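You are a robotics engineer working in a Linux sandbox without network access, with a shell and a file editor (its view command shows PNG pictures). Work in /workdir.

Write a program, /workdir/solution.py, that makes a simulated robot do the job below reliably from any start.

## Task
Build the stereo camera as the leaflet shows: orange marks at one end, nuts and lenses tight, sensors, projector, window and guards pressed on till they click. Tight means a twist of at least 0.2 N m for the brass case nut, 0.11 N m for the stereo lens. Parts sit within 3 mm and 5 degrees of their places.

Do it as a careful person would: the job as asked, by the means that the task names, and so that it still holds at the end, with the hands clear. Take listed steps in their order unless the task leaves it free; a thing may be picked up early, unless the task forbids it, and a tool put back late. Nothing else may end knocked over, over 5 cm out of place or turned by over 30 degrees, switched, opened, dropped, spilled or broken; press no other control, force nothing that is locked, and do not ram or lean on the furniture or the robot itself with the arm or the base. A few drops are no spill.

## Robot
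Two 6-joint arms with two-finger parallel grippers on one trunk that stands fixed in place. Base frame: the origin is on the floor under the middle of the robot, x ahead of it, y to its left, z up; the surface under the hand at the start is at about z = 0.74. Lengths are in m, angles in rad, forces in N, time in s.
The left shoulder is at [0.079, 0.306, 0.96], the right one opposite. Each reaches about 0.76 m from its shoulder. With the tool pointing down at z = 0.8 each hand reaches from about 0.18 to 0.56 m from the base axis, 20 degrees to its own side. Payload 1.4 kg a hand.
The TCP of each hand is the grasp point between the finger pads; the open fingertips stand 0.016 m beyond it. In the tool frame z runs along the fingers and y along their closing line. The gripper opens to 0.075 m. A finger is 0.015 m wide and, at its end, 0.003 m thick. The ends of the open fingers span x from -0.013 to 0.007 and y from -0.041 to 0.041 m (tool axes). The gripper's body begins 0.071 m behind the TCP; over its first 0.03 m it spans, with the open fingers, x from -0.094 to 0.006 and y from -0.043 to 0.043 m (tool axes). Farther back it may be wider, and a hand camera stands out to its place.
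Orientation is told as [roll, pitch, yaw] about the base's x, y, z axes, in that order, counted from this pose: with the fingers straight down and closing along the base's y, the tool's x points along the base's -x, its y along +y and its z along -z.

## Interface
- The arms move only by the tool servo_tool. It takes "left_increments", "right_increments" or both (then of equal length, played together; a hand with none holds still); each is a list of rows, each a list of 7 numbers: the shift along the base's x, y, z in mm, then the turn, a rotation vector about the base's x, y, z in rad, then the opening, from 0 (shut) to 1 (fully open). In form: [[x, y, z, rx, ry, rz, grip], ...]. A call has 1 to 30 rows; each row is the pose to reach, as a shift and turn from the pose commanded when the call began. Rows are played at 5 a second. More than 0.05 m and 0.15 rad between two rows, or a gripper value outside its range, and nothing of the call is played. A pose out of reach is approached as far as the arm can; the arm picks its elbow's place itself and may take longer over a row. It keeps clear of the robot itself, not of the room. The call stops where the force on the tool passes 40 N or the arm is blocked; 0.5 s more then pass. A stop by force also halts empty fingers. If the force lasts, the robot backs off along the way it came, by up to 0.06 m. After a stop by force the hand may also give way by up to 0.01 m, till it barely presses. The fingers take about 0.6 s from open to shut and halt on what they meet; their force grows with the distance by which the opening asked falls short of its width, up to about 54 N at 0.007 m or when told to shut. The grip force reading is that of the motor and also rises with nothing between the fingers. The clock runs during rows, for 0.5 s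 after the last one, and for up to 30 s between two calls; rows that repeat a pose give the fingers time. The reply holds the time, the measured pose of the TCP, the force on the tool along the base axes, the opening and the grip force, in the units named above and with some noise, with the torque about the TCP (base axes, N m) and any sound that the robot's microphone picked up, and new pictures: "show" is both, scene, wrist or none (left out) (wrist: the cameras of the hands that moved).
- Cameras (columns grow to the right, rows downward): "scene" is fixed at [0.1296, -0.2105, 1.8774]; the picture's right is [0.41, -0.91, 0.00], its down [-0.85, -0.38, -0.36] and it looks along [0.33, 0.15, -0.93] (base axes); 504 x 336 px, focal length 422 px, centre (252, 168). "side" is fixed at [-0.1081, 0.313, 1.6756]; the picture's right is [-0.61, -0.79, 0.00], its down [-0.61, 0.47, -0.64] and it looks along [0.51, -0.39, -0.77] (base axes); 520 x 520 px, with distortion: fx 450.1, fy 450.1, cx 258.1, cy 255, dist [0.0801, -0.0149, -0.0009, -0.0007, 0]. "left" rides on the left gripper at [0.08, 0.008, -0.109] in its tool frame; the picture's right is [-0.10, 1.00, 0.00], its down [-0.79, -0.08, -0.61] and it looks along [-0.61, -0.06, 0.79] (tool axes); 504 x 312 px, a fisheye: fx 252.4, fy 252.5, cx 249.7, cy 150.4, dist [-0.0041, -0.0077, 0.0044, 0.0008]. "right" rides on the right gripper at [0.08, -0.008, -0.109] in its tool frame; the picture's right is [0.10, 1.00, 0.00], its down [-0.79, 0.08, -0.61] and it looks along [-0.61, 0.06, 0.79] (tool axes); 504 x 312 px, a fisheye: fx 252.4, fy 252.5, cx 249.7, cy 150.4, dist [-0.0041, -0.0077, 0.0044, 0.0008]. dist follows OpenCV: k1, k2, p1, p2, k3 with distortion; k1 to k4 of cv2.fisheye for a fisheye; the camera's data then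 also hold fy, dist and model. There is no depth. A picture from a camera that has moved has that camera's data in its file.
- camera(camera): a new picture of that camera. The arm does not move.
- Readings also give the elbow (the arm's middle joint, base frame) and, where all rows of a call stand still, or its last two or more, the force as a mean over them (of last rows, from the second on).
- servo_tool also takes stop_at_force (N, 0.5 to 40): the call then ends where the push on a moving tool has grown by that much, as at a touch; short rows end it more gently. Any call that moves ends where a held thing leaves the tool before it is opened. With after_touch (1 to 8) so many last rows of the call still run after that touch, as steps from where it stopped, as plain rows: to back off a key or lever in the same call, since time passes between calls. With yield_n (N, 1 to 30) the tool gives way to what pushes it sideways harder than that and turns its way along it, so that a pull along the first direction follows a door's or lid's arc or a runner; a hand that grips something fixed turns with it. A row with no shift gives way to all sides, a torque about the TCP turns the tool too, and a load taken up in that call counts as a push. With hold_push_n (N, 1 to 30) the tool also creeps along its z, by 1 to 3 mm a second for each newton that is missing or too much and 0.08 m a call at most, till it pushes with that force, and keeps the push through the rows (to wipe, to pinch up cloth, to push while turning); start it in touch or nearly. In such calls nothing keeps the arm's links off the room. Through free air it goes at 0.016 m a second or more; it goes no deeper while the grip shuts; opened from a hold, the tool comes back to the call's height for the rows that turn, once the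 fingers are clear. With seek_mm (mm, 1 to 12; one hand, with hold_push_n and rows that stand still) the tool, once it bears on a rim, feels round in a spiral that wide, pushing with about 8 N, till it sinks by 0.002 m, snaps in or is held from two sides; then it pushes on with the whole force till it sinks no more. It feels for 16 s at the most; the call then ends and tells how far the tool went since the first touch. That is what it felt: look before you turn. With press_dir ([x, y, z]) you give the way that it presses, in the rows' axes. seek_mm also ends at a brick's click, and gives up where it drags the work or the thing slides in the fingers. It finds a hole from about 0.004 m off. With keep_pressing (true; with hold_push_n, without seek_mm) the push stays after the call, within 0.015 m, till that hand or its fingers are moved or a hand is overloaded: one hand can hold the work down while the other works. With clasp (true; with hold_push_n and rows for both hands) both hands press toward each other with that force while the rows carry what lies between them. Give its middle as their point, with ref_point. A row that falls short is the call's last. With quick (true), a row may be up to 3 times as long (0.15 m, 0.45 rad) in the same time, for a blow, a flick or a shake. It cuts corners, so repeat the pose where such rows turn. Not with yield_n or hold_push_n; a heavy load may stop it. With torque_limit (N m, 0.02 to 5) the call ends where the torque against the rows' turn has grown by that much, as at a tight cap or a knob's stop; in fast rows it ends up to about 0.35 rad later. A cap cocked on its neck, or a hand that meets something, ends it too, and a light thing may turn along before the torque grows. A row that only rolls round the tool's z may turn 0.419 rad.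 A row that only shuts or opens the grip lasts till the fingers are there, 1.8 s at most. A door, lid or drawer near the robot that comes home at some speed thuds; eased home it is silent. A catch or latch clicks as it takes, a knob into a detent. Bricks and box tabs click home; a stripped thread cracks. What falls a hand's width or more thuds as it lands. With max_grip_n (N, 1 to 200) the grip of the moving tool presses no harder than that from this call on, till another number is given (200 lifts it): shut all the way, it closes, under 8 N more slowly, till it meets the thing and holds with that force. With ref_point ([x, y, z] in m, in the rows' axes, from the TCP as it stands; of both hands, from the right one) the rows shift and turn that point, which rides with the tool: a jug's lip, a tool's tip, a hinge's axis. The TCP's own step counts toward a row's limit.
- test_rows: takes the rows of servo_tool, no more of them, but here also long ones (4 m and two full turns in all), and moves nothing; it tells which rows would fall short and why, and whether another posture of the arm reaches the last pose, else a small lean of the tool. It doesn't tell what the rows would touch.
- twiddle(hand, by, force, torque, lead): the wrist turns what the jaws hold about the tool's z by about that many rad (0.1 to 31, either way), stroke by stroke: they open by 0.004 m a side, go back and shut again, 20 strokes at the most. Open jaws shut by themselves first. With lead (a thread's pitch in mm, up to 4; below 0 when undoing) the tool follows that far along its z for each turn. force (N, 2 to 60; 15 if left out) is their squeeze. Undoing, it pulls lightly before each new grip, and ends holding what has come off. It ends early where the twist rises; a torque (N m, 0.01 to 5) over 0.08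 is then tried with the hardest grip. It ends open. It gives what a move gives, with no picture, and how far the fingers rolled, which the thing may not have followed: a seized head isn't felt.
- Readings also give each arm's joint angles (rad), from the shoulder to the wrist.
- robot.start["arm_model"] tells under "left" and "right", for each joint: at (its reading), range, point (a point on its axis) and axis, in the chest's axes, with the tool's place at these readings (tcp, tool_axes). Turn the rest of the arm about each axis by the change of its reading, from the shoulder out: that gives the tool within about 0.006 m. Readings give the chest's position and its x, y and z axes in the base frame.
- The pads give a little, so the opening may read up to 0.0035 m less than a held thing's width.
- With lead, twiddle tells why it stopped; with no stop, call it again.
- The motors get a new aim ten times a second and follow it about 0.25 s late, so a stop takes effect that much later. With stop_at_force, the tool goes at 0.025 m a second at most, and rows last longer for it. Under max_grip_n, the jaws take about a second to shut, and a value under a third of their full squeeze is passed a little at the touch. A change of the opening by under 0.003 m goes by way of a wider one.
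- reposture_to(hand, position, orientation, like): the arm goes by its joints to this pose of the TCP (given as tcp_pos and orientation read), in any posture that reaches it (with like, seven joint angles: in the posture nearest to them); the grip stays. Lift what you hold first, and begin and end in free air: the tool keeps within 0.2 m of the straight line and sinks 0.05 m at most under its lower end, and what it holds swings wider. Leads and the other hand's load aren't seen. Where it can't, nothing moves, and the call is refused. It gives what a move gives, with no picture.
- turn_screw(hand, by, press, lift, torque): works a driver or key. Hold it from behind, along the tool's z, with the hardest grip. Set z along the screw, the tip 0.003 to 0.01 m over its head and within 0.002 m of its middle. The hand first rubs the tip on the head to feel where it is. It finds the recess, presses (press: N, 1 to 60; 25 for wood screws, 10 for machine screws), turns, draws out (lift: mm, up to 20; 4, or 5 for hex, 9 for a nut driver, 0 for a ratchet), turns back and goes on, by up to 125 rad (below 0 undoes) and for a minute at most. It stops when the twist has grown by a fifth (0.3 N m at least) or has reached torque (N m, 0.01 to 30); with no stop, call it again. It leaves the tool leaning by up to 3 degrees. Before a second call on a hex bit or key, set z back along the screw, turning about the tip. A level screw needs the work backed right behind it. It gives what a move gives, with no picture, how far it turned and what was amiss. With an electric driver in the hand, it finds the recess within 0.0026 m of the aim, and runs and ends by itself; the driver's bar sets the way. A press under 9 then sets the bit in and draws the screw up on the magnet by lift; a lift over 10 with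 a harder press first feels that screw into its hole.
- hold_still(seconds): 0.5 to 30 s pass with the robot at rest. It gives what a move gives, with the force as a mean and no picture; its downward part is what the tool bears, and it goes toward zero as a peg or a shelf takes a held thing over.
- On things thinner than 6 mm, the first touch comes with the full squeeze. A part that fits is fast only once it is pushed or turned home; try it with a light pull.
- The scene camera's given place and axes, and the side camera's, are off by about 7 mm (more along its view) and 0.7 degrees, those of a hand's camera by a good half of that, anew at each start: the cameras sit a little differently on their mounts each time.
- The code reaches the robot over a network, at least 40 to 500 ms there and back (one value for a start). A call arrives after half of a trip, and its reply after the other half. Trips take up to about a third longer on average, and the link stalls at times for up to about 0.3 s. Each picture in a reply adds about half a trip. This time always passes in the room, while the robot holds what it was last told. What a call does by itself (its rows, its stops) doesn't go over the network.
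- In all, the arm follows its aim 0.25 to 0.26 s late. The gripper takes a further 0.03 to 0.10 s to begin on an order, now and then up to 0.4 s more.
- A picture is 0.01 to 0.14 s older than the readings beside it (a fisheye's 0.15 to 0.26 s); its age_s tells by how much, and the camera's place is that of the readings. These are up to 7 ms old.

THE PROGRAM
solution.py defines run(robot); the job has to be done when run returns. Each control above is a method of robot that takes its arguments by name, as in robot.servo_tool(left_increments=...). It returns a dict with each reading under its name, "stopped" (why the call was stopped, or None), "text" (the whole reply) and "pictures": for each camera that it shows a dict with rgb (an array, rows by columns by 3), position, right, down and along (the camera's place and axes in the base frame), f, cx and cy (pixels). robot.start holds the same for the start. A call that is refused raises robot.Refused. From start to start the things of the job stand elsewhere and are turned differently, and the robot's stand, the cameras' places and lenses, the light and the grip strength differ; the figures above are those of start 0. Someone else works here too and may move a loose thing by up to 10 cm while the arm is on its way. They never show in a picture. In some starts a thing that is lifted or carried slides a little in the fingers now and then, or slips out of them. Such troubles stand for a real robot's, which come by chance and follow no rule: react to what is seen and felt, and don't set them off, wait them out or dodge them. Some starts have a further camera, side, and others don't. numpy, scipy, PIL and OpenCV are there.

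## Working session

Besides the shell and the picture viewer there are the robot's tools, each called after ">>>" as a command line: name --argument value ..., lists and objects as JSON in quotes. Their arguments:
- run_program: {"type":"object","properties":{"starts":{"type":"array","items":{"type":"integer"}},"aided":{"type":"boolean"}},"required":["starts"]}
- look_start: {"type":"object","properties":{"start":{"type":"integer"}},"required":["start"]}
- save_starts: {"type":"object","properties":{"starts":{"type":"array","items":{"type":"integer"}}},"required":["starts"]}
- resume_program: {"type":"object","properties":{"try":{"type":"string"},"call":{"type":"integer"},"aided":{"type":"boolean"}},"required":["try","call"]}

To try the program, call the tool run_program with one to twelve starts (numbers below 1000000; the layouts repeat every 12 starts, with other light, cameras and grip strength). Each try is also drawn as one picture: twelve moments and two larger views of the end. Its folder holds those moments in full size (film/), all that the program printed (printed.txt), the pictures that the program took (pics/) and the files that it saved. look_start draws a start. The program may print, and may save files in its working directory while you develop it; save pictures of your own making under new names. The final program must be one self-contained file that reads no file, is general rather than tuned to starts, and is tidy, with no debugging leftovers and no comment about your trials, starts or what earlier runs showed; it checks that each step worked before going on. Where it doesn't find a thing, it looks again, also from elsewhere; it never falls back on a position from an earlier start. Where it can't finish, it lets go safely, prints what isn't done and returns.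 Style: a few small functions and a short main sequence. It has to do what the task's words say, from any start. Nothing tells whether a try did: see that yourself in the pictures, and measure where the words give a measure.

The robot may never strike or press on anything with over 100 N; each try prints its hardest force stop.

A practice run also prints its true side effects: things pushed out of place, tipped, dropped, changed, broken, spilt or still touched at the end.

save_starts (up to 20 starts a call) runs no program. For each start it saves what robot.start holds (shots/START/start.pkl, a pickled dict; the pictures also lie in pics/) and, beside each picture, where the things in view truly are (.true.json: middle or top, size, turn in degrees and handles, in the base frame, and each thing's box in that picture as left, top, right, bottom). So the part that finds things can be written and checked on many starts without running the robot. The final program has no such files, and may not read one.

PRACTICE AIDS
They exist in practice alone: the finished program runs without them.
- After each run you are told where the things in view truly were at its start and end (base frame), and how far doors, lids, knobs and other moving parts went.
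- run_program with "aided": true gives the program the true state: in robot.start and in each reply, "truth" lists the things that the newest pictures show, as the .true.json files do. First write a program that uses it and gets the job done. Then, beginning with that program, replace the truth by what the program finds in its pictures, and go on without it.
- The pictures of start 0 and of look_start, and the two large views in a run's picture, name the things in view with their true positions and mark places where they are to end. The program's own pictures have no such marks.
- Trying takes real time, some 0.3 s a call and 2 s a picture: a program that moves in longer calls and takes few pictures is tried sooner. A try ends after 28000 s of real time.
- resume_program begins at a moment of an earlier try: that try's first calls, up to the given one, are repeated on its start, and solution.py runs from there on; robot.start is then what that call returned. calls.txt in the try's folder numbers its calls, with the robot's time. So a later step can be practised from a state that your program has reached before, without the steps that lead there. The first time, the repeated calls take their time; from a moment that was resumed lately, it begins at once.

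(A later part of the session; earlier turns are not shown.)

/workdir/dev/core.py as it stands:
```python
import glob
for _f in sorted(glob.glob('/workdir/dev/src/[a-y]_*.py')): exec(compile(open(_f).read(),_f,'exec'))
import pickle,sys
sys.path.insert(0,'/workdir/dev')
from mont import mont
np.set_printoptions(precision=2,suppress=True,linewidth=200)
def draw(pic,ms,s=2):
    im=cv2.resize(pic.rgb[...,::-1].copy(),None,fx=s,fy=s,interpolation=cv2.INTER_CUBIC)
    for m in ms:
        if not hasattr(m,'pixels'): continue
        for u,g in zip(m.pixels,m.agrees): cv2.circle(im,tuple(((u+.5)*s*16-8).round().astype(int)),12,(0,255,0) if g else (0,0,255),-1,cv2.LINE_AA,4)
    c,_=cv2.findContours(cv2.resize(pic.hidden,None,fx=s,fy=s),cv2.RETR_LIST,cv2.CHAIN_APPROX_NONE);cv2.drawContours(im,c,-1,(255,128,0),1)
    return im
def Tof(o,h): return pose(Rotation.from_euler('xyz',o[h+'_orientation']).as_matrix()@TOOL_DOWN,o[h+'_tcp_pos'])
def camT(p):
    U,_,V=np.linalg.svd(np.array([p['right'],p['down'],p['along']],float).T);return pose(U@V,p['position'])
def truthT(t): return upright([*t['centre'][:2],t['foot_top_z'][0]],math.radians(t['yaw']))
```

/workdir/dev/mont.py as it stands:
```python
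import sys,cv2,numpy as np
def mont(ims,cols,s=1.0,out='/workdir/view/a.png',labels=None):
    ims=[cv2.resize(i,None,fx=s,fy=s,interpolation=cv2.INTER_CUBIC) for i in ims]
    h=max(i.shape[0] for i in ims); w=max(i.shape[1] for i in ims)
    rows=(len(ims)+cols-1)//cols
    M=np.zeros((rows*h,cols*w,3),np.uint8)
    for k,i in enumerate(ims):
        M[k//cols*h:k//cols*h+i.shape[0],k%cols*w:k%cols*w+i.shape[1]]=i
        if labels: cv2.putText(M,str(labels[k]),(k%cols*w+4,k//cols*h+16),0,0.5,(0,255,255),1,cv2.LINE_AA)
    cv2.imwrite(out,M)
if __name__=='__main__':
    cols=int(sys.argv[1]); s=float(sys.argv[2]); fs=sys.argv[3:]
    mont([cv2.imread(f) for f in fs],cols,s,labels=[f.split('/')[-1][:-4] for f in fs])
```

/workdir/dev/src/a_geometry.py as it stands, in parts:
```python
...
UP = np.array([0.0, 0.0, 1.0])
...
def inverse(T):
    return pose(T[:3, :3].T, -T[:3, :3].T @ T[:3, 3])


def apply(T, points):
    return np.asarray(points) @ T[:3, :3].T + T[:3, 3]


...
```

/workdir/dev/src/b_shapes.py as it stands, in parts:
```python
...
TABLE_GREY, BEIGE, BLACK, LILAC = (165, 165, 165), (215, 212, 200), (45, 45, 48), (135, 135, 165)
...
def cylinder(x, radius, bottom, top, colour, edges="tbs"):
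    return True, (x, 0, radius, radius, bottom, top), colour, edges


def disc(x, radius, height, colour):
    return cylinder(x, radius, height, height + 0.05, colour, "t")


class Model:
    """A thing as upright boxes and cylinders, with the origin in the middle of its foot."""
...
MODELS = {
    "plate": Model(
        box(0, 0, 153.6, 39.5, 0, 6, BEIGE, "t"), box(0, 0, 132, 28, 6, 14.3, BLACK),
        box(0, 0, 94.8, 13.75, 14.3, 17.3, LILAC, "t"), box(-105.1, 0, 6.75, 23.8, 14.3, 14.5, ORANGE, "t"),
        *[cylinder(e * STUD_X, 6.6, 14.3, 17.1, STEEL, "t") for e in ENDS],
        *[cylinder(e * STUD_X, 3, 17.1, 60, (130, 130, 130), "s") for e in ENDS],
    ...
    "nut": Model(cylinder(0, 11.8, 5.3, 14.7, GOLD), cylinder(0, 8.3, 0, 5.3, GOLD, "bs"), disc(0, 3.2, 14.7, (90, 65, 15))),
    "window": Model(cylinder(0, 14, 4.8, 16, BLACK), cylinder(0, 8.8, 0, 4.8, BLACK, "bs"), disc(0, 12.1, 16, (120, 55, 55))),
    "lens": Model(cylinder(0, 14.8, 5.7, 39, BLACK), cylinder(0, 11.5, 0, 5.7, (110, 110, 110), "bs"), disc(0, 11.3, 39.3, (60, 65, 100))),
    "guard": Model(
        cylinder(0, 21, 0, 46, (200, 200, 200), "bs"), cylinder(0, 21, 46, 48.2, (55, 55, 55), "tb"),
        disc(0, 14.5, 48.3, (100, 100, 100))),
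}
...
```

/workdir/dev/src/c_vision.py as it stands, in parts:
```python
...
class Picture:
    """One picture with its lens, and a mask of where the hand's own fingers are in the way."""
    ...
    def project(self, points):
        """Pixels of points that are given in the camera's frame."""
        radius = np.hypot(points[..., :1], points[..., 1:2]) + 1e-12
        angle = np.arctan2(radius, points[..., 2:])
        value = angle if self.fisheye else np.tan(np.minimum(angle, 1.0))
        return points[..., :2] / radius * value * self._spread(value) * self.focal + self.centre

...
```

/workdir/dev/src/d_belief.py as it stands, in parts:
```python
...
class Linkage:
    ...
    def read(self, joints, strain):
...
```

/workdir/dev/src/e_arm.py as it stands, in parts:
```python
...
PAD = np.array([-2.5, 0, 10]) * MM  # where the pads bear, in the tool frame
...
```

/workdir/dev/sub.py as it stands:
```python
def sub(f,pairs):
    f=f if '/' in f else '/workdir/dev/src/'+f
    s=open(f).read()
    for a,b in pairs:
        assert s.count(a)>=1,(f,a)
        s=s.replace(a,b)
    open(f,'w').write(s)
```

```bash
cd /workdir; cut -c1-210 runs/015_start1/printed.txt | head -75; head -30 /tmp/mon.txt; python - <<'E'
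import pickle,numpy as np
L=pickle.load(open('runs/015_start1/log.pkl','rb'))
pc=L[0][2]['clock'];pw=None
for i,(n,k,o,notes) in enumerate(L[1:],1):
    w=notes['wall']; c=o.get('clock',pc)
    if i%4==0: print(i,n,len(o['pictures']),'sim %.1f wall %.1f gap %.2f'%(c-pc,w[1]-w[0],w[0]-pw))
    pc=c;pw=w[1]
print(L[-1][3]['wall'][1]-L[1][3]['wall'][0], L[-1][3]['cpu'])
E
```

```text
   # 1 None taken
   # 2 None taken
   # 3 None taken
[('plate', False), ('shell', True), ('guard', False), ('guard', False), ('lens', False), ('lens', False), ('projector', True), ('window', False), ('sensor', True), ('sensor', True), ('nut', True), ('nut', False
   # 6 None taken
cal False
   # 7 None taken
cal True
left {'plate': np.True_, 'shell': np.True_}
left {'plate': np.True_, 'shell': np.True_, 'nut': np.True_}
right {'plate': np.True_, 'shell': np.True_}
right {'plate': np.True_, 'shell': np.True_}
== window left 0.78 0.0 [-30.3  22. ]
 at True True True [ 1.5  0.8 -0.2  1.9 -0.7  2.3]
   surprise window 56 [-3.8 -3.3  1.5 64.  24.5 -0. ]
 lifted True in hand [-2.9 -1.3  0.5 65.1 23.4  5.6] B[209.9 -154.0 42.6 y74.1 t3.8] T[210 -153 41 y72 t0] #23 lag[ 1.1 -1.8  4.4 -5.5 -4.4 -0. ] F[ 0.3  0.  -1.4] Mz0.02 w26.5 g52
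 over True B[2.3 0.6 72.7 y99.9 t0.3] T[2 1 71 y97 t5] #24 lag[-0.7  0.2 -2.2  1.3  7.3  2.9] F[-3.6  1.1  0. ] Mz0.02 w26.4 g52
 peck [3.7, 0.7, 0.5] 4.0 -> -0.5 False B[-1.1 -2.1 43.6 y100.2 t0.3] T[-2 -2 42 y98 t5] #28 lag[-10.8   5.2 -13.4  24.6  46.8   1.5] F[ 1.1 -1.2  2.4] Mz0.04 w26.4 g52
 peck [2.0, 0.8, 0.8, 0.5] 3.7 -> -3.0 False B[-0.3 -1.2 41.0 y100.1 t0.8] T[-1 -1 40 y98 t4] #34 lag[ -9.8   4.1 -10.3  19.9  33.2   0.5] F[-2.7  1.   1.2] Mz-0.02 w26.4 g52
   # 35 None heard: snap
 press 5 B[-0.6 -1.2 39.9 y100.2 t0.6] False B[-0.3 -1.0 40.0 y100.2 t0.6] T[-1 -1 39 y98 t4] #35 lag[-17.2   8.1 -20.2  34.2  69.1   1.3] F[-1.5 -0.7  3. ] Mz-0.02 w26.4 g52
 left True B[-0.2 -0.7 40.0 y100.1 t0.4] T[-1 -1 40 y98 t0]
== lens right 0.93 0.0 [29.9 28.8]
 at True True True [ 1.7  1.3  1.9  3.9 -7.  -0.3]
 lifted True in hand [ -0.5  -1.8   1.6 -20.6   4.5   3.3] B[286.9 -137.4 42.1 y-149.8 t0.2] T[285 -139 42 y210 t1] #46 lag[  3.5   2.    3.8   6.5 -14.4  -0.5] F[ 0.   0.2 -1.2] Mz-0.02 w28.5 g52
 over False B[65.1 1.6 76.7 y-130.6 t0.6] T[65 1 76 y229 t1] #47 lag[-1.8  1.4 -0.3  6.7 -3.3  7.7] F[-3.4 -1.6 -1.7] Mz-0.05 w28.5 g51
 peck [2.9, 0.5] 0.5 -> -2.2 True B[61.4 -0.1 49.5 y-129.9 t0.5] T[61 -1 50 y230 t0] #50 lag[-11.1  -5.8 -13.5 -28.4  41.1   4.8] F[-0.6  0.5  2.4] Mz-0.03 w28.5 g51
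 press 3 B[62.0 0.7 49.3 y-130.0 t0.4] True B[61.4 0.1 49.4 y-130.0 t0.7] T[61 -1 50 y230 t0] #51 lag[-10.   -5.7 -15.  -29.8  49.    3.5] F[-2.6 -1.7  3. ] Mz-0.03 w28.5 g52
 left True B[61.4 -0.1 49.5 y-130.1 t0.1] T[61 -1 50 y229 t0]
 turn by left [  36.  -106.3   43.7]
  gripped #59 lag[-0.9  0.6  8.2  4.  -3.  -2.3] F[-2.5  2.9  0.5] Mz-0.01 w28.5 g52
  turn tq 0.19 fr 0.13 M[-27. -17.   6.] jl[ -2.   6.   4.  38.  -8. -12.] #60 lag[ -9.1   5.7  -8.5  25.8  40.9 -12.5] F[ 1.7 -2.2  1.3] Mz0.06 w28.5 g52
  turn tq 1.16 fr 1.81 M[-22.  -1.   3.] jl[-1. 11. -2. 18.  6.  5.] #61 lag[-4.3  3.7 -5.9 17.2 25.   6.1] F[-7.7  1.7 -0.2] Mz0.03 w28.5 g52
 back 147 True B[61.7 -0.0 49.7 y-130.0 t0.7] T[61 0 49 y90 t0] [ 0.5 -2.  -1.1 -0.8 -7.8 -6.5] 840.1
  gripped #64 lag[-1.5  0.4 -5.4  7.8  7.  -6.2] F[-4.6  5.2 -0.4] Mz0.02 w28.3 g52
  turn tq 0.12 fr 0.14 M[-1. 30.  3.] jl[ -0.  22.  18.  32.  -1. -13.] #65 lag[-13.4   8.8 -20.7  43.1  57.4 -10.3] F[ 2.  -0.8  6. ] Mz0.03 w28.3 g52
  turn tq 5.47 fr 1.78 M[ 1. 24.  0.] jl[ -5.  38. -18.  29.  25. -15.] #66 lag[ -2.8   8.6 -16.6  40.6  25.6  -2.5] F[-5.5  1.3  2.8] Mz0.00 w28.3 g52
 back 294 True B[61.6 -0.1 49.0 y-130.1 t1.0] T[61 0 49 y-57 t0] [-2.5 -1.  -6.9 11.7 15.7  1.1] 852.1
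  gripped #69 lag[-0.8 -0.9 -3.4  6.1  5.8  4.1] F[-7.7  6.  -0.4] Mz0.02 w28.0 g52
  turn tq 0.23 fr 0.13 M[-15.  22.   5.] jl[ -1.  26.  20.  43.  -3. -21.] #70 lag[-16.2  10.9 -24.2  53.4  69.5 -17.6] F[0.5 1.8 4.2] Mz0.05 w28.3 g52
  turn tq 1.15 fr 1.85 M[-1. 31.  3.] jl[ -3.  27.   7.  11.  31. -15.] #71 lag[ -3.8   8.9 -18.1  44.6  20.4  -3.6] F[-4.5  1.1  3.3] Mz0.03 w28.3 g52
 back 441 True B[61.8 -0.1 49.0 y-130.1 t1.1] T[60 0 49 y157 t0] [-1.7  0.4 -3.8 10.   5.1 -4.4] 864.6
  gripped #74 lag[-0.1  1.1 -3.1  8.1  2.9 -3.1] F[-2.9  2.7 -0.5] Mz-0.06 w28.5 g52
  turn tq 0.13 fr 0.14 M[-16.  -9.   5.] jl[  0.  19.  26.  25.  -0. -16.] #75 lag[-14.3   9.3 -21.3  44.2  55.1 -13.5] F[0.7 0.2 4.1] Mz0.05 w28.0 g52
  turn tq 2.22 fr 1.82 M[-11.  19.   8.] jl[ -2.  28.   1.  17.  23. -19.] #76 lag[ -4.5   7.2 -16.5  37.6  21.7  -9.7] F[-6.   0.   0.5] Mz0.08 w28.0 g52
 back 588 True B[61.9 -0.3 48.8 y-130.1 t1.3] T[61 0 48 y12 t0] [-0.5 -1.2  0.   1.7 -1.1 -1.9] 876.7
  gripped #79 lag[-1.   1.2 -1.9  1.5  1.2  0.8] F[11.1 -9.1  0.8] Mz-0.02 w28.3 g52
  turn tq 0.16 fr 0.13 M[-5. 14.  7.] jl[  1.  21.   9.  47.  -5. -12.] #80 lag[-14.2   7.9 -18.7  42.5  63.5 -13.7] F[ 1.6 -1.2  1.6] Mz0.07 w28.3 g52
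  turn tq 3.91 fr 1.80 M[ 5. 19.  7.] jl[ -1.  29. -11.  26.  29. -12.] #81 lag[ -3.9   7.4 -14.5  42.8  22.6  -3.6] F[-7.9  2.2  1.6] Mz0.07 w28.3 g52
 back 735 True B[61.9 -0.2 48.7 y-130.1 t1.3] T[61 0 48 y229 t0] [-0.4 -2.4  1.5 -1.2 -7.2 -2.9] 888.8
  gripped #84 lag[-1.   0.9  0.1  1.5  1.2 -0.2] F[ 3.4 -4.8 -0.3] Mz0.01 w28.7 g52
  turn tq 0.19 fr 0.13 M[-7. 20.  0.] jl[ -2.  12.  19.  41.  -7. -13.] #85 lag[-14.2   9.  -16.6  39.1  59.  -13.1] F[ 2.7 -1.9  1.2] Mz0.00 w28.7 g52
  turn tq 0.64 fr 1.83 M[-19.  17.   6.] jl[ -4.  18.   6.  14.  25. -11.] #86 lag[ -3.5   8.3 -12.8  37.   18.9  -0.4] F[-6.6  1.7  1.5] Mz0.06 w28.7 g52
 back 882 True B[62.2 -0.4 48.3 y-130.1 t1.4] T[61 0 48 y83 t0] [-2.6 -3.  -2.3  6.3  3.2 -7.9] 901.1
  gripped #89 lag[-1.9  0.1 -2.6  6.8  1.8 -4.3] F[-3.2  3.2  1. ] Mz0.01 w28.4 g52
  turn tq 0.12 fr 0.14 M[-2. 20.  3.] jl[  1.  16.  27.  38.  -2. -14.] #90 lag[-16.9  10.  -21.4  47.4  65.4 -13.5] F[ 2.8 -2.9  2.5] Mz0.03 w28.4 g52
  turn tq 0.36 fr 1.83 M[15. 15.  4.] jl[-4. 23. 10.  9. 27. -6.] #91 lag[ -3.7   9.1 -16.5  41.   23.9   4.5] F[-6.6  1.8  2.9] Mz0.04 w28.3 g52
 back 1029 True B[62.3 -0.5 48.1 y-130.1 t1.4] T[61 0 47 y-62 t0] [  1.   -3.5   2.7  -5.  -10.2  -7.2] 913.2
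  gripped #94 lag[ 0.1  0.1  1.4  1.1  1.4 -5.2] F[-6.5  5.8  0.1] Mz0.00 w28.2 g52
  turn tq 0.69 fr 0.12 M[ 13. -13.  69.] jl[ -2.  14.  14.  45. -26. -53.] #95 lag[-14.5   8.  -16.6  46.9  55.5 -55.2] F[-4.7  0.5  1.4] Mz0.69 w28.4 g52
  turn tq -0.03 fr 1.84 M[15. -7. 55.] jl[  3.  19.  14.   1.  -3. -42.] #96 lag[ -5.1   0.4 -13.2   6.    7.4 -37.8] F[ 1.8 -1.4  2.5] Mz0.55 w28.3 g52
 back 1176 True B[62.3 -0.4 48.2 y-130.1 t1.4] T[61 0 47 y229 t0] [-2.2 -3.  -2.6  5.4 -2.9 -9.7] 925.4
  gripped #99 lag[-1.7 -0.  -3.8  4.4  5.9 -0.6] F[-1.3  1.8  0.7] Mz0.00 w28.4 g52
  turn tq 0.76 fr 0.13 M[16.  9. 60.] jl[ -3.  19.  21.  41. -28. -57.] #100 lag[-16.2   9.2 -21.2  52.   61.8 -59.4] F[ 1.  -3.1  3.3] Mz0.60 w28.1 g52
  turn tq 2.40 fr 1.85 M[ -8. -26.  73.] jl[  2.  29.   3.  14.  19. -49.] #101 lag[ -4.3   4.4 -16.9  29.8   4.9 -38.8] F[-15.1   3.4   1.7] Mz0.73 w28.1 g52
 back 1323 True B[62.1 -0.4 47.7 y-130.1 t1.4] T[61 0 47 y229 t0] [-2.5 -2.3 -4.3  5.9  8.8 -9.5] 937.5
 left False B[62.1 -0.4 47.7 y-130.1 t1.4] T[61 0 47 y229 t0]
== guard right 0.91 0.0 [29.9 29. ]
 at True True True [ 0.1  0.1 -1.7  2.3  4.   1. ]
 lifted True in hand [ 0.2 -0.9 -1.4 -5.1 -1.4 -4.9] B[260.5 -12.7 39.0 y171.1 t0.4] T[259 -13 38 y171 t1] #111 lag[  1.7   1.4   6.9   5.4 -19.2   1.9] F[ 0.4  0.7 -1.6] Mz0.00 w40.8 g52
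 over True B[63.0 -0.1 96.0 y-170.8 t0.1] T[63 -1 96 y190 t1] #112 lag[ 0.4  0.3  2.   4.5 -2.3  3.2] F[-2.8 -2.6 -1.3] Mz0.03 w40.8 g52
 peck [0.9, 0.9, 0.9, 1.3, 0.9, 0.5] 1.9 -> -9.6 True B[63.4 -1.8 75.8 y-170.4 t0.9] T[63 -3 75 y190 t2] #119 lag[ -7.4  -3.7  -6.5 -12.7  31.3   5.1] F[-1.4 -2.1  0.2] Mz0.04 w40.8 g52
   # 121 None heard: snap
 press 5 B[60.7 0.8 44.1 y-170.4 t0.2] True B[61.3 0.7 44.0 y-170.4 t0.3] T[61 -1 44 y190 t1] #121 lag[-17.8 -11.1 -24.8 -47.1  73.3   1.2] F[2.5 1.4 6.5] Mz-0.01 w40.8 g52
 left True B[61.6 0.4 44.3 y-170.3 t0.4] T[61 -1 44 y190 t0]
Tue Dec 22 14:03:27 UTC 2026
  PID %CPU   RSS CMD
    1  0.2 12964 /process_api --firecracker-init --addr 0.0.0.0:2024 --max-ws-buffer-size 32768 --block-local-connections --log-vsock-port 5002 --cont
 1616  0.0     0 [kdamond.0]
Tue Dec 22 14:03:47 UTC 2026
  PID %CPU   RSS CMD
    1  0.2 12964 /process_api --firecracker-init --addr 0.0.0.0:2024 --max-ws-buffer-size 32768 --block-local-connections --log-vsock-port 5002 --cont
 1616  0.0     0 [kdamond.0]
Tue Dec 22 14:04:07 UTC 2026
  PID %CPU   RSS CMD
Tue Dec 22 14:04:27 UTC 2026
  PID %CPU   RSS CMD
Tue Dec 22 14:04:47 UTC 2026
  PID %CPU   RSS CMD
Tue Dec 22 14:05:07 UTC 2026
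  PID %CPU   RSS CMD
4 servo_tool 0 sim 2.8 wall 0.8 gap 0.01
8 servo_tool 0 sim 3.4 wall 1.1 gap 0.07
12 servo_tool 1 sim 3.7 wall 2.3 gap 0.01
16 servo_tool 1 sim 2.9 wall 2.6 gap 0.27
20 servo_tool 0 sim 1.5 wall 0.6 gap 0.09
24 servo_tool 1 sim 3.7 wall 3.2 gap 0.13
28 servo_tool 1 sim 2.5 wall 4.1 gap 0.01
32 servo_tool 0 sim 1.1 wall 0.7 gap 0.00
36 servo_tool 0 sim 1.5 wall 3.3 gap 0.15
40 servo_tool 0 sim 3.8 wall 1.8 gap 0.20
44 servo_tool 1 sim 1.5 wall 1.3 gap 0.00
48 servo_tool 1 sim 2.0 wall 2.1 gap 0.22
52 servo_tool 0 sim 1.3 wall 2.6 gap 0.16
56 servo_tool 0 sim 4.6 wall 2.5 gap 0.24
60 servo_tool 0 sim 3.1 wall 6.4 gap 0.01
64 servo_tool 0 sim 1.4 wall 1.7 gap 0.18
68 servo_tool 1 sim 3.5 wall 3.9 gap 0.01
72 servo_tool 0 sim 1.2 wall 2.5 gap 0.00
76 servo_tool 0 sim 2.9 wall 5.9 gap 0.01
80 servo_tool 0 sim 3.4 wall 7.1 gap 0.01
84 servo_tool 0 sim 1.3 wall 2.3 gap 0.17
88 servo_tool 1 sim 3.7 wall 4.1 gap 0.01
92 servo_tool 0 sim 0.9 wall 2.0 gap 0.00
96 servo_tool 0 sim 2.9 wall 5.9 gap 0.01
100 servo_tool 0 sim 3.3 wall 6.5 gap 0.01
104 servo_tool 1 sim 2.1 wall 1.5 gap 0.17
108 servo_tool 0 sim 1.9 wall 0.7 gap 0.16
112 servo_tool 1 sim 3.6 wall 3.8 gap 0.23
116 servo_tool 0 sim 1.1 wall 0.7 gap 0.00
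120 servo_tool 0 sim 1.9 wall 3.7 gap 0.23
124 servo_tool 0 sim 1.1 wall 1.3 gap 0.00
363.0025477409363 9.126000367
```

```bash
cd /workdir; cat dev/t16.py; ls runs/015_start1/pics | grep png | tr '\n' ' '; ls runs/013_start1/pics | grep png | head -20 | tr '\n' ' '; cat runs/015_start1/pics/406_left.json | head -c 600; python - <<'E'
import pickle,numpy as np,glob
L=pickle.load(open('runs/015_start1/log.pkl','rb'))
print([(i,list(o['pictures'])) for i,(n,k,o,notes) in enumerate(L) if o.get('pictures')])
for f in glob.glob('runs/0*/log.pkl'):
    L=pickle.load(open(f,'rb'))
    try: print(f,max(max(e[2].get('left_grasp_force',0),e[2].get('right_grasp_force',0)) for e in L))
    except Exception as e: print(f,e)
E
```

```text
exec(open('/workdir/dev/core.py').read())
L=pickle.load(open(f'runs/{sys.argv[1]}/log.pkl','rb'));rows={}
for i,(n,k,o,x) in enumerate(L):
    for m in x.get('matches',[]):
        if m['kind'] in('plate','board','shell') or m['pixels'] is None or np.linalg.norm(m['T'][:3,3])>.19: continue
        p=Picture(o['pictures'][m['hand']],None);u=p.project(apply(m['expected'],UP*MODELS[m['kind']].height/2))
        if abs(u[0]-252)>40: continue
        class M: pixels=m['pixels'];agrees=m['agrees']
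        im=cv2.getRectSubPix(draw(p,[M],3),(270,270),tuple(map(float,u*3)));cv2.putText(im,f"{i} {m['score']:.2f} {m['count']} {(np.linalg.norm(m['T'][:3,3])-np.linalg.norm(m['expected'][:3,3]))*1000:.1f}",(3,15),0,.5,(0,255,255))
        rows.setdefault(m['kind'],[]).append(im)
ims=[]
for k in sys.argv[2:]: ims+=(rows[k]+[np.zeros((270,270,3),np.uint8)]*5)[:5]
mont(ims,5)
405_left.png 406_scene.png 407_left.png 408_right.png 411_left.png 412_right.png 417_left.png 418_left.png 420_right.png 421_right.png 423_left.png 425_left.png 427_left.png 429_left.png 430_left.png 431_left.png 434_left.png 436_left.png 440_left.png 441_left.png 445_left.png 447_right.png 449_right.png 451_right.png 453_right.png 454_right.png 455_right.png 457_right.png 458_right.png 462_right.png 464_left.png 465_left.png 471_left.png 476_left.png 481_left.png 486_left.png 492_left.png 497_left.png 502_left.png 507_left.png 513_left.png 514_left.png 516_right.png 517_right.png 519_right.png 521_right.png 522_right.png 523_right.png 529_right.png 531_right.png 536_right.png 000_left.png 000_right.png 000_scene.png 000_side.png 004_left.png 005_left.png 008_right.png 010_right.png 013_left.png 014_left.png 017_left.png 019_left.png 021_left.png 022_left.png 026_left.png 029_left.png 033_left.png 035_left.png 040_left.png 042_left.png [(0, ['left']), (1, ['scene']), (2, ['left']), (3, ['right']), (6, ['left']), (7, ['right']), (12, ['left']), (13, ['left']), (15, ['right']), (16, ['right']), (18, ['left']), (19, ['left']), (21, ['left']), (23, ['left']), (24, ['left']), (25, ['left']), (28, ['left']), (30, ['left']), (34, ['left']), (35, ['left']), (39, ['left']), (41, ['right']), (42, ['right']), (44, ['right']), (46, ['right']), (47, ['right']), (48, ['right']), (50, ['right']), (51, ['right']), (55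, ['right']), (57, ['left']), (58, ['left']), (63, ['left']), (68, ['left']), (73, ['left']), (78, ['left']), (83, ['left']), (88, ['left']), (93, ['left']), (98, ['left']), (103, ['left']), (104, ['left']), (106, ['right']), (107, ['right']), (109, ['right']), (111, ['right']), (112, ['right']), (113, ['right']), (119, ['right']), (121, ['right']), (125, ['right'])]
runs/006_start26/log.pkl 0.2
runs/007_start26/log.pkl 0.2
runs/008_start7/log.pkl 46.3
runs/010_start6/log.pkl 0.2
runs/014_start1/log.pkl 52.8
runs/003_start0/log.pkl 0.2
runs/009_start1/log.pkl 52.6
runs/012_start1/log.pkl 52.6
runs/015_start1/log.pkl 52.5
runs/005_start2/log.pkl 0.2
runs/013_start1/log.pkl 52.8
runs/010_start1/log.pkl 0.2cat: runs/015_start1/pics/406_left.json: No such file or directory
```

```bash
cd /workdir; cat >> dev/core.py <<'E'
class LazyPic(dict):
    def __missing__(s,k):
        if k=='rgb': return cv2.imread(s['file'])[...,::-1].copy()
        raise KeyError(k)
def load(run):
    run=glob.glob(f'/workdir/runs/{run}*')[0]; L=pickle.load(open(run+'/log.pkl','rb'))
    for cam in ('left','right','scene','side'):
        fs=sorted(glob.glob(f'{run}/pics/*_{cam}.png'),key=lambda f:int(f.split('/')[-1].split('_')[0]))
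        es=[e[2]['pictures'] for e in L if cam in (e[2].get('pictures') or {})]
        if len(fs)!=len(es): print('count differs',cam,len(fs),len(es))
        for p,f in zip(es[::-1],fs[::-1]): p[cam]=LazyPic(p[cam],file=f)
    return L
E
cat > dev/t16.py <<'E'
exec(open('/workdir/dev/core.py').read())
L=load(sys.argv[1]);ims=[];kinds=sys.argv[2].split(',');lo,hi=(int(a) for a in sys.argv[3:5]) if len(sys.argv)>3 else (0,9999)
for i,(n,k,o,x) in enumerate(L):
    for m in x.get('matches',[]):
        if m['kind'] not in kinds or m['pixels'] is None or np.linalg.norm(m['T'][:3,3])>.2 or not lo<=i<=hi: continue
        p=Picture(o['pictures'][m['hand']],None);u=p.project(apply(m['expected'],UP*MODELS[m['kind']].height/2))
        if abs(u[0]-252)>40: continue
        class M: pixels=m['pixels'];agrees=m['agrees']
        im=cv2.getRectSubPix(draw(p,[M],3),(300,300),tuple(map(float,u*3)));cv2.putText(im,f"{i} {m['score']:.2f} {m['count']} {(np.linalg.norm(m['T'][:3,3])-np.linalg.norm(m['expected'][:3,3]))*1000:.1f}",(3,15),0,.5,(0,255,255))
        ims.append((255*(im/255.)**.7).astype(np.uint8))
mont(ims[:20],5)
E
python dev/t16.py 015 window,lens 0 65
```

```text
(no output)
```

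View /workdir/view/a.png

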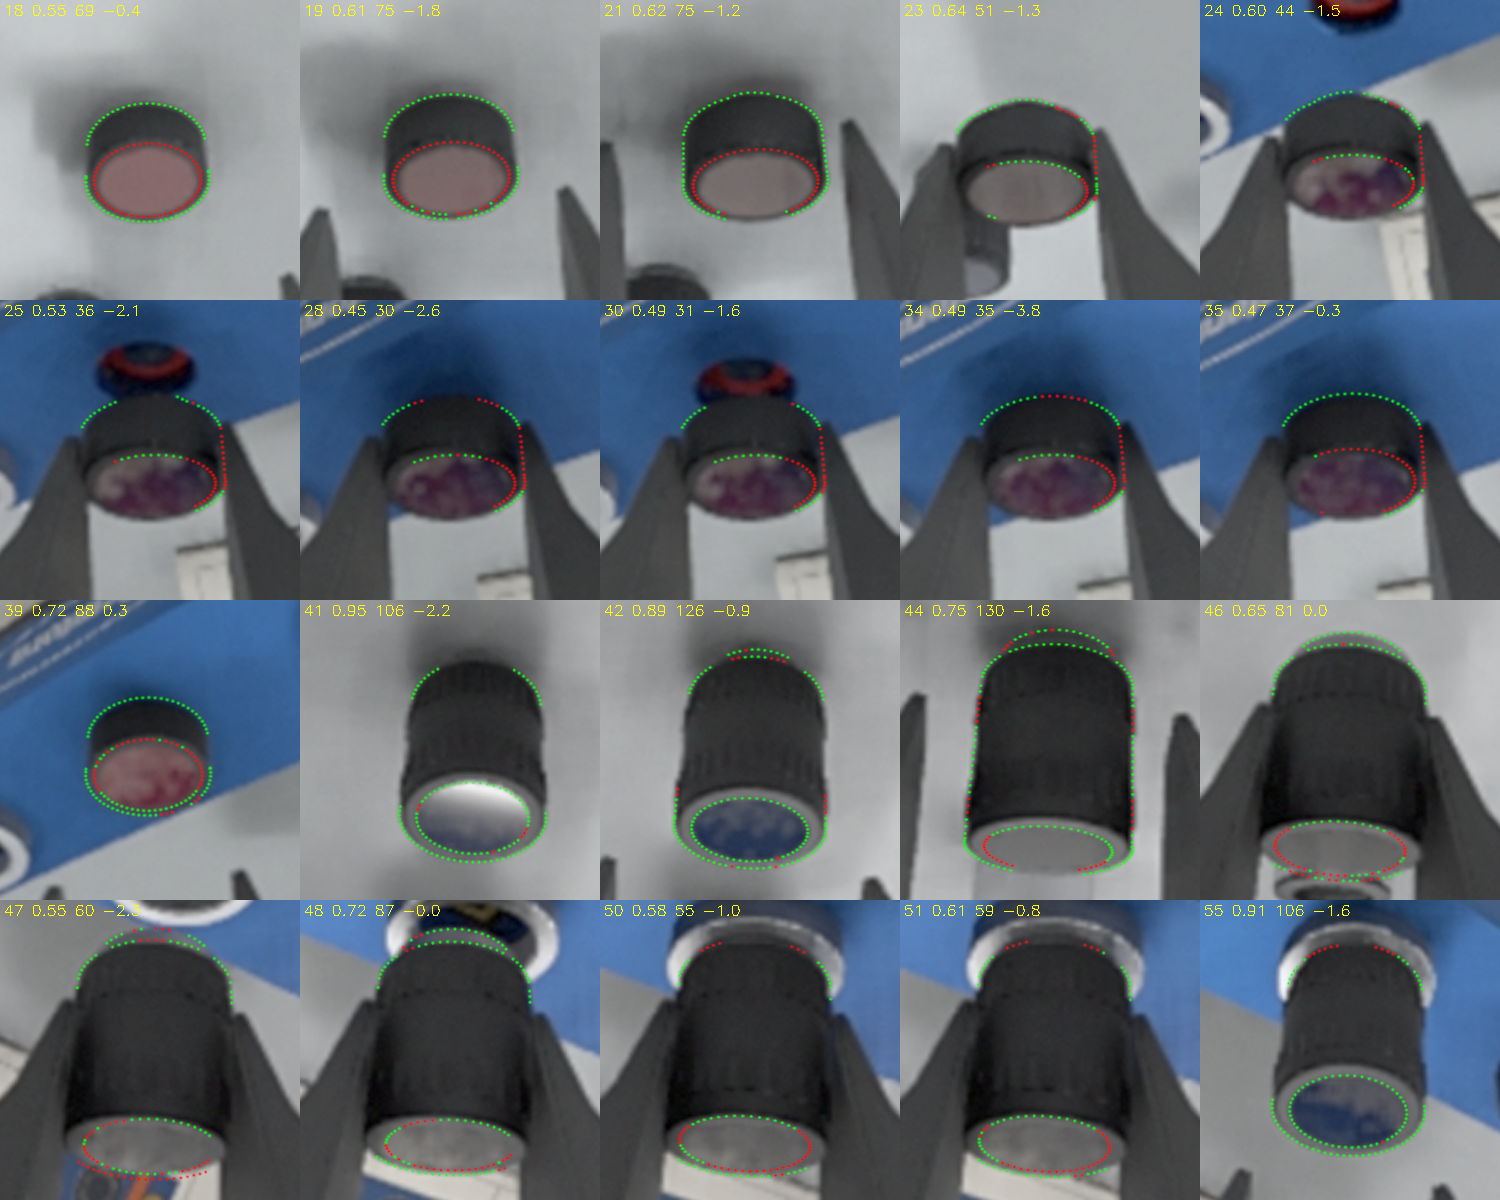

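```bash
cd /workdir; cat dev/ba2.py; cat > dev/t20.py <<'E'
exec(open('/workdir/dev/core.py').read())
for run in sys.argv[1:]:
    L=pickle.load(open(glob.glob(f'runs/{run}*/log.pkl')[0],'rb'));R={}
    for i,(n,k,o,x) in enumerate(L):
        for m in x.get('matches',[]):
            if m['held'] and m['score']>.6:
                T=m['mount']@m['T'];p=(inverse(T)@np.r_[PAD,1])[:3]
                R.setdefault((m['kind'],m['hand']),[]).append([apply(T,[0,0,p[2]])[1]*1000,T[1,2]*1000,min(abs(T[1,0]),abs(T[1,1]))*1000,m['score']])
    for k,v in R.items(): v=np.array(v);print(run,k,len(v),v.mean(0),v.std(0))
E
python dev/t20.py 009 012 013 015
```

```text
exec(open('/workdir/dev/core.py').read())
import copy
def views_of(runs,kind,dmax):
    V=[]
    for run in runs:
        L=pickle.load(open(f'runs/{run}/log.pkl','rb'))
        for i,(n,k,o,x) in enumerate(L):
            for m in x.get('matches',[]):
                if m['kind']!=kind or m['pixels'] is None or np.linalg.norm(m['T'][:3,3])>dmax or m['hand']=='scene' or m['score']<.4: continue
                h=m['hand'];d=o['pictures'][h]
                class C: local=m.get('mount',inverse(Tof(o,h))@camT(d))
                p=Picture(d,C);p.hide_fingers(o[h+'_gripper_width']);V.append(dict(p=p,T0=m['expected'],T=m['expected'].copy(),held=m['held'],i=i,others=[(MODELS[a],b) for a,b in m.get('others',[])]))
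    return V
def refine(kind,V,sig=(.7,6),fixed=()):
    M=MODELS[kind];S=[[bool(M.round[i]),list(np.r_[M.middle[i],M.half[i],M.heights[i]]/MM),M.colour[i],M.edge_kinds[i]] for i in range(len(M.round))]
    n=len(S);x0=np.array([s[1] for s in S]);x=x0.copy()
    cov=np.diag(spread(*sig)**2)
    for it in range(6):
        M=Model(*[(s[0],x[i],s[2],s[3]) for i,s in enumerate(S)]);H=np.eye(4*n)/1.5**2;b=-H@(x-x0)[:,2:].ravel();sc=[]
        for v in V:
            p=v['p'];m=Match(p,lambda T:visible_edges(p,M,T,v['others']),v['T0'],cov);v['m']=m
            if m.count<15: continue
            sc.append(m.score);e=visible_edges(p,M,m.T,v['others']);off,st=p.find_edges(e,2.5 if it<2 else 1.5);w=4*st/(st+10)/(1+(off/(.8 if it<2 else .45))**2)**2
            P,_,own=M.edges(inverse(m.T)[:3,3]);own=own[np.abs(e.points[:,None]-P).sum(2).argmin(1)]
            J=(p.sensitivity(m.T,e.points)[1]*e.normals[:,:,None]).sum(1);D=np.zeros((len(own),4*n))
            for j,i in enumerate(own):
                r=e.points[j,:2]-M.middle[i];z=e.points[j,2]
                if M.round[i]: D[j,4*i]=J[j,:2]@r/np.linalg.norm(r)*MM
                else:
                    for a in (0,1):
                        if abs(abs(r[a])-M.half[i,a])<1e-6: D[j,4*i+a]=J[j,a]*np.sign(r[a])*MM
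                for a in (0,1):
                    if abs(z-M.heights[i,a])<1e-7 and z>1e-6: D[j,4*i+2+a]=J[j,2]*MM
            A=(J.T*w)@J+np.linalg.inv(cov);g=(J.T*w)@off-np.linalg.inv(cov)@untwist(inverse(v['T0'])@m.T);C=(D.T*w)@J
            H+=(D.T*w)@D-C@np.linalg.solve(A,C.T);b+=(D.T*w)@off-C@np.linalg.solve(A,g)
        for f in fixed: H[f,f]+=1e6
        x[:,2:]+=np.linalg.solve(H,b).reshape(n,4);sd=np.sqrt(np.diag(np.linalg.inv(H))).reshape(n,4)
        for i in range(n):
            if S[i][0]: x[i,3]=x[i,2]
            if x0[i,5]-x0[i,4]<.3: x[i,4]=x[i,5]-.05
    print(kind,len(V),'score',np.mean(sc).round(2),'depth shift held',np.array([(np.linalg.norm(v['m'].T[:3,3])-np.linalg.norm(v['T0'][:3,3]))*1000 for v in V if v['held']]).round(1)[:12])
    for i in range(n): print('   ',x0[i,2:],'->',x[i,2:],'+-',sd[i])
    return M
if __name__=='__main__':
    for kind in sys.argv[2:]: refine(kind,views_of(sys.argv[1].split(','),kind,.24 if kind not in('board','shell','plate') else .3))Traceback (most recent call last):
  File "/workdir/dev/t20.py", line 7, in <module>
    T=m['mount']@m['T'];p=(inverse(T)@np.r_[PAD,1])[:3]
      ~^^^^^^^^^
KeyError: 'mount'
```

```bash
cd /workdir; python dev/t20.py 012 013 015; python - <<'E'
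import sys; sys.path.insert(0,'dev')
from sub import sub
sub('/workdir/dev/ba2.py',[("L=pickle.load(open(f'runs/{run}/log.pkl','rb'))","L=load(run)")])
sub('b_shapes.py',[('disc(0, 12.1, 16, (120, 55, 55))),','disc(0, 13, 16, (130, 90, 95))),'),
('''Model(cylinder(0, 14.8, 5.7, 39, BLACK), cylinder(0, 11.5, 0, 5.7, (110, 110, 110), "bs"), disc(0, 11.3, 39.3, (60, 65, 100))),''',
'''Model(
        cylinder(0, 14.8, 5.7, 15, BLACK, "bs"), cylinder(0, 14, 15, 27, BLACK, "s"), cylinder(0, 14.8, 27, 39, BLACK, "s"),
        cylinder(0, 11.5, 0, 5.7, (110, 110, 110), "bs"), disc(0, 14.8, 39, (95, 95, 105))),''')])
E
python dev/ba2.py 015 window lens guard; python dev/t16.py 015 guard,lens 66 200
```

```text
window 31 score 0.73 depth shift held [-0.1 -0.3 -0.4 -0.3 -0.2 -0.4 -0.3]
    [14.  14.   4.8 16. ] -> [14.03 14.03  4.88 15.68] +- [0.03 1.5  0.15 0.33]
    [8.8 8.8 0.  4.8] -> [8.6 8.6 0.  4.8] +- [0.27 1.5  1.5  1.5 ]
    [13.   13.   16.   16.05] -> [13.   13.   17.04 17.09] +- [0.04 1.5  1.5  0.14]
lens 25 score 0.75 depth shift held [ 0.7 -0.3  0.  -0.3 -0.1]
    [14.8 14.8  5.7 15. ] -> [14.95 14.95  5.74 15.  ] +- [0.04 1.5  0.15 1.5 ]
    [14. 14. 15. 27.] -> [14.9 14.9 15.  27. ] +- [0.04 1.5  1.5  1.5 ]
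    [14.8 14.8 27.  39. ] -> [15.23 15.23 27.   39.  ] +- [0.04 1.5  1.5  1.5 ]
    [11.5 11.5  0.   5.7] -> [11.59 11.59  0.    5.7 ] +- [0.17 1.5  1.5  1.5 ]
    [14.8  14.8  39.   39.05] -> [13.77 13.77 39.56 39.61] +- [0.05 1.5  1.5  0.13]
guard 11 score 0.92 depth shift held [-0.4 -0.6 -0.6 -0.5 -0.2]
    [21. 21.  0. 46.] -> [21.02 21.02  0.   46.  ] +- [0.09 1.5  1.5  1.5 ]
    [21.  21.  46.  48.2] -> [21.09 21.09 45.21 47.85] +- [0.06 1.5  0.13 0.12]
    [14.5  14.5  48.3  48.35] -> [14.56 14.56 48.12 48.17] +- [0.04 1.5  1.5  0.12]Traceback (most recent call last):
  File "/workdir/dev/t20.py", line 7, in <module>
    T=m['mount']@m['T'];p=(inverse(T)@np.r_[PAD,1])[:3]
      ~^^^^^^^^^
KeyError: 'mount'
```

View /workdir/view/a.png

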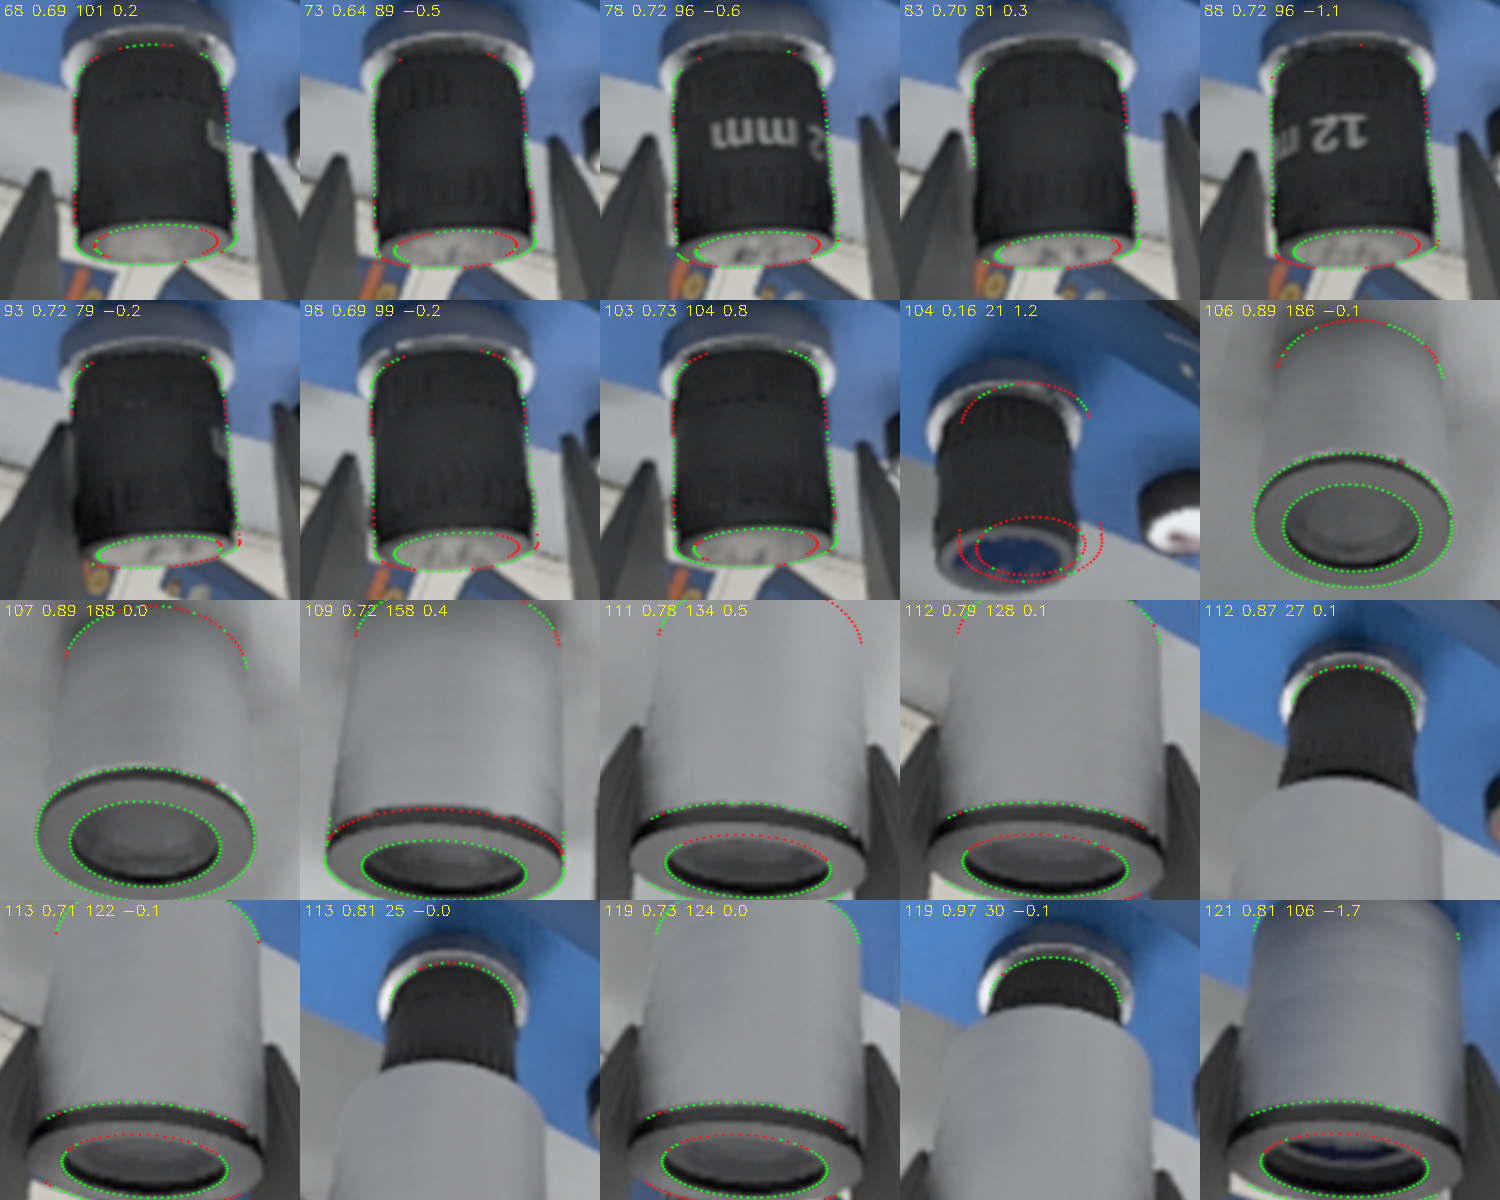

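```bash
cd /workdir; python dev/t20.py 013 015; python - <<'E'
import sys; sys.path.insert(0,'dev')
from sub import sub
sub('b_shapes.py',[('cylinder(0, 14, 4.8, 16, BLACK), cylinder(0, 8.8, 0, 4.8, BLACK, "bs"), disc(0, 13, 16, (130, 90, 95))),','cylinder(0, 14, 4.8, 16, BLACK), cylinder(0, 8.7, 0, 4.8, BLACK, "bs"), disc(0, 13, 16.8, (130, 90, 95))),'),
('''Model(
        cylinder(0, 14.8, 5.7, 15, BLACK, "bs"), cylinder(0, 14, 15, 27, BLACK, "s"), cylinder(0, 14.8, 27, 39, BLACK, "s"),
        cylinder(0, 11.5, 0, 5.7, (110, 110, 110), "bs"), disc(0, 14.8, 39, (95, 95, 105))),''',
'''Model(cylinder(0, 15, 5.7, 39, BLACK), cylinder(0, 11.5, 0, 5.7, (110, 110, 110), "bs"), disc(0, 13.8, 39.5, (95, 95, 105))),'''),
('cylinder(0, 21, 0, 46, (200, 200, 200), "bs"), cylinder(0, 21, 46, 48.2,','cylinder(0, 21, 0, 45.2, (200, 200, 200), "bs"), cylinder(0, 21, 45.2, 47.9,'),('disc(0, 14.5, 48.3,','disc(0, 14.5, 48.1,')])
E
python dev/ba2.py 015 window lens guard; python - <<'E'
exec(open('/workdir/dev/core.py').read())
L=load('015')
for i in (98,101,102,103,104):
    n,k,o,x=L[i];print(i,o['clock'],o['left_tcp_pos'],o['left_joint angles'],o['left_wrist_force'],[(m['kind'],round(m['score'],2),m['count']) for m in x.get('matches',[])],len(k['left_increments']),o['pictures'].get('left',{}).get('age_s'))
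print(np.array(L[104][1]['left_increments']))
E
```

```text
013 ('board', 'left') 7 [-30.28  -0.72   9.     0.73] [0.05 0.39 0.42 0.05]
013 ('sensor', 'left') 18 [ -0.07 -16.86   5.41   0.93] [0.01 5.83 2.19 0.05]
013 ('projector', 'left') 17 [ -0.02  -3.95 172.17   0.84] [0.08 6.19 0.93 0.03]
013 ('spacer', 'left') 8 [ -0.4   -5.14 587.47   0.71] [ 0.56  8.46 69.76  0.09]
013 ('shell', 'right') 4 [  1.28 -12.74  12.18   0.75] [0.04 1.1  0.3  0.03]
013 ('nut', 'left') 56 [ -0.11   4.3  341.69   0.91] [  0.12   6.31 233.13   0.06]
015 ('window', 'left') 2 [ -3.42 -26.07 647.15   0.62] [ 0.03 11.16  0.42  0.02]
015 ('lens', 'right') 3 [  0.12   4.36 345.55   0.66] [ 0.25 16.42  0.63  0.05]
015 ('guard', 'right') 5 [ -0.01  -0.55 346.84   0.76] [0.06 3.18 0.25 0.04]
window 31 score 0.73 depth shift held [-0.1 -0.2 -0.3 -0.3 -0.1 -0.4 -0.4]
    [14.  14.   4.8 16. ] -> [14.03 14.03  4.89 15.66] +- [0.03 1.5  0.15 0.31]
    [8.7 8.7 0.  4.8] -> [8.66 8.66 0.   4.8 ] +- [0.26 1.5  1.5  1.5 ]
    [13.   13.   16.8  16.85] -> [13.   13.   17.06 17.11] +- [0.04 1.5  1.5  0.14]
lens 25 score 0.76 depth shift held [ 0.7 -0.3 -0.  -0.3 -0.2]
    [15.  15.   5.7 39. ] -> [14.95 14.95  5.76 38.47] +- [0.03 1.5  0.15 0.16]
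    [11.5 11.5  0.   5.7] -> [11.56 11.56  0.    5.7 ] +- [0.17 1.5  1.5  1.5 ]
    [13.8  13.8  39.5  39.55] -> [13.82 13.82 39.62 39.67] +- [0.04 1.5  1.5  0.13]
guard 11 score 0.92 depth shift held [-0.5 -0.6 -0.6 -0.6 -0.2]
    [21.  21.   0.  45.2] -> [21.  21.   0.  45.2] +- [0.1 1.5 1.5 1.5]
    [21.  21.  45.2 47.9] -> [21.09 21.09 45.15 47.85] +- [0.06 1.5  0.13 0.13]
    [14.5  14.5  48.1  48.15] -> [14.55 14.55 48.13 48.18] +- [0.04 1.5  1.5  0.12]
98 925.4 [0.5234, 0.0066, 0.8272] [0.672, 1.175, 0.0, 0.642, 1.183, 2.178, 1.485] [-9.7, 9.8, -0.4] [('plate', np.float64(0.91), np.int64(168)), ('shell', np.float64(0.9), np.int64(340)), ('lens', np.float64(0.69), np.int64(99)), ('window', np.float64(0.79), np.int64(58))] 14 0.172
101 932.9 [0.5258, 0.0264, 0.8272] [0.414, 1.089, 0.0, 0.813, 1.042, 0.949, -1.232] [-15.1, 3.4, 1.7] [] 11 None
102 933.8 [0.5261, 0.0262, 0.8289] [0.414, 1.084, 0.0, 0.817, 1.038, 0.949, -1.225] [10.4, -3.4, 0.4] [] 1 None
103 937.5 [0.5227, 0.0066, 0.8274] [0.674, 1.164, 0.0, 0.66, 1.173, 2.183, 1.487] [-9.1, 9.7, -1.3] [('plate', np.float64(0.93), np.int64(170)), ('shell', np.float64(0.86), np.int64(323)), ('lens', np.float64(0.73), np.int64(104)), ('window', np.float64(0.82), np.int64(63))] 14 0.178
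104 939.6 [0.5241, 0.0075, 0.8763] [0.672, 1.194, 0.0, 0.408, 1.382, 2.185, 1.487] [-7.8, 7.0, -1.2] [('plate', np.float64(0.43), np.int64(45)), ('shell', np.float64(0.18), np.int64(68)), ('lens', np.float64(0.16), np.int64(21)), ('window', np.float64(0.19), np.int64(15))] 6 0.16
[[ 0.16  0.17 16.21 -0.   -0.    0.    0.51]
 [ 0.32  0.34 32.41 -0.   -0.    0.    0.51]
 [ 0.48  0.51 48.62 -0.   -0.01  0.    0.51]
 [ 0.48  0.51 48.62 -0.   -0.01  0.    0.51]
 [ 0.48  0.51 48.62 -0.   -0.01  0.    0.51]
 [ 0.48  0.51 48.62 -0.   -0.01  0.    0.51]]
```

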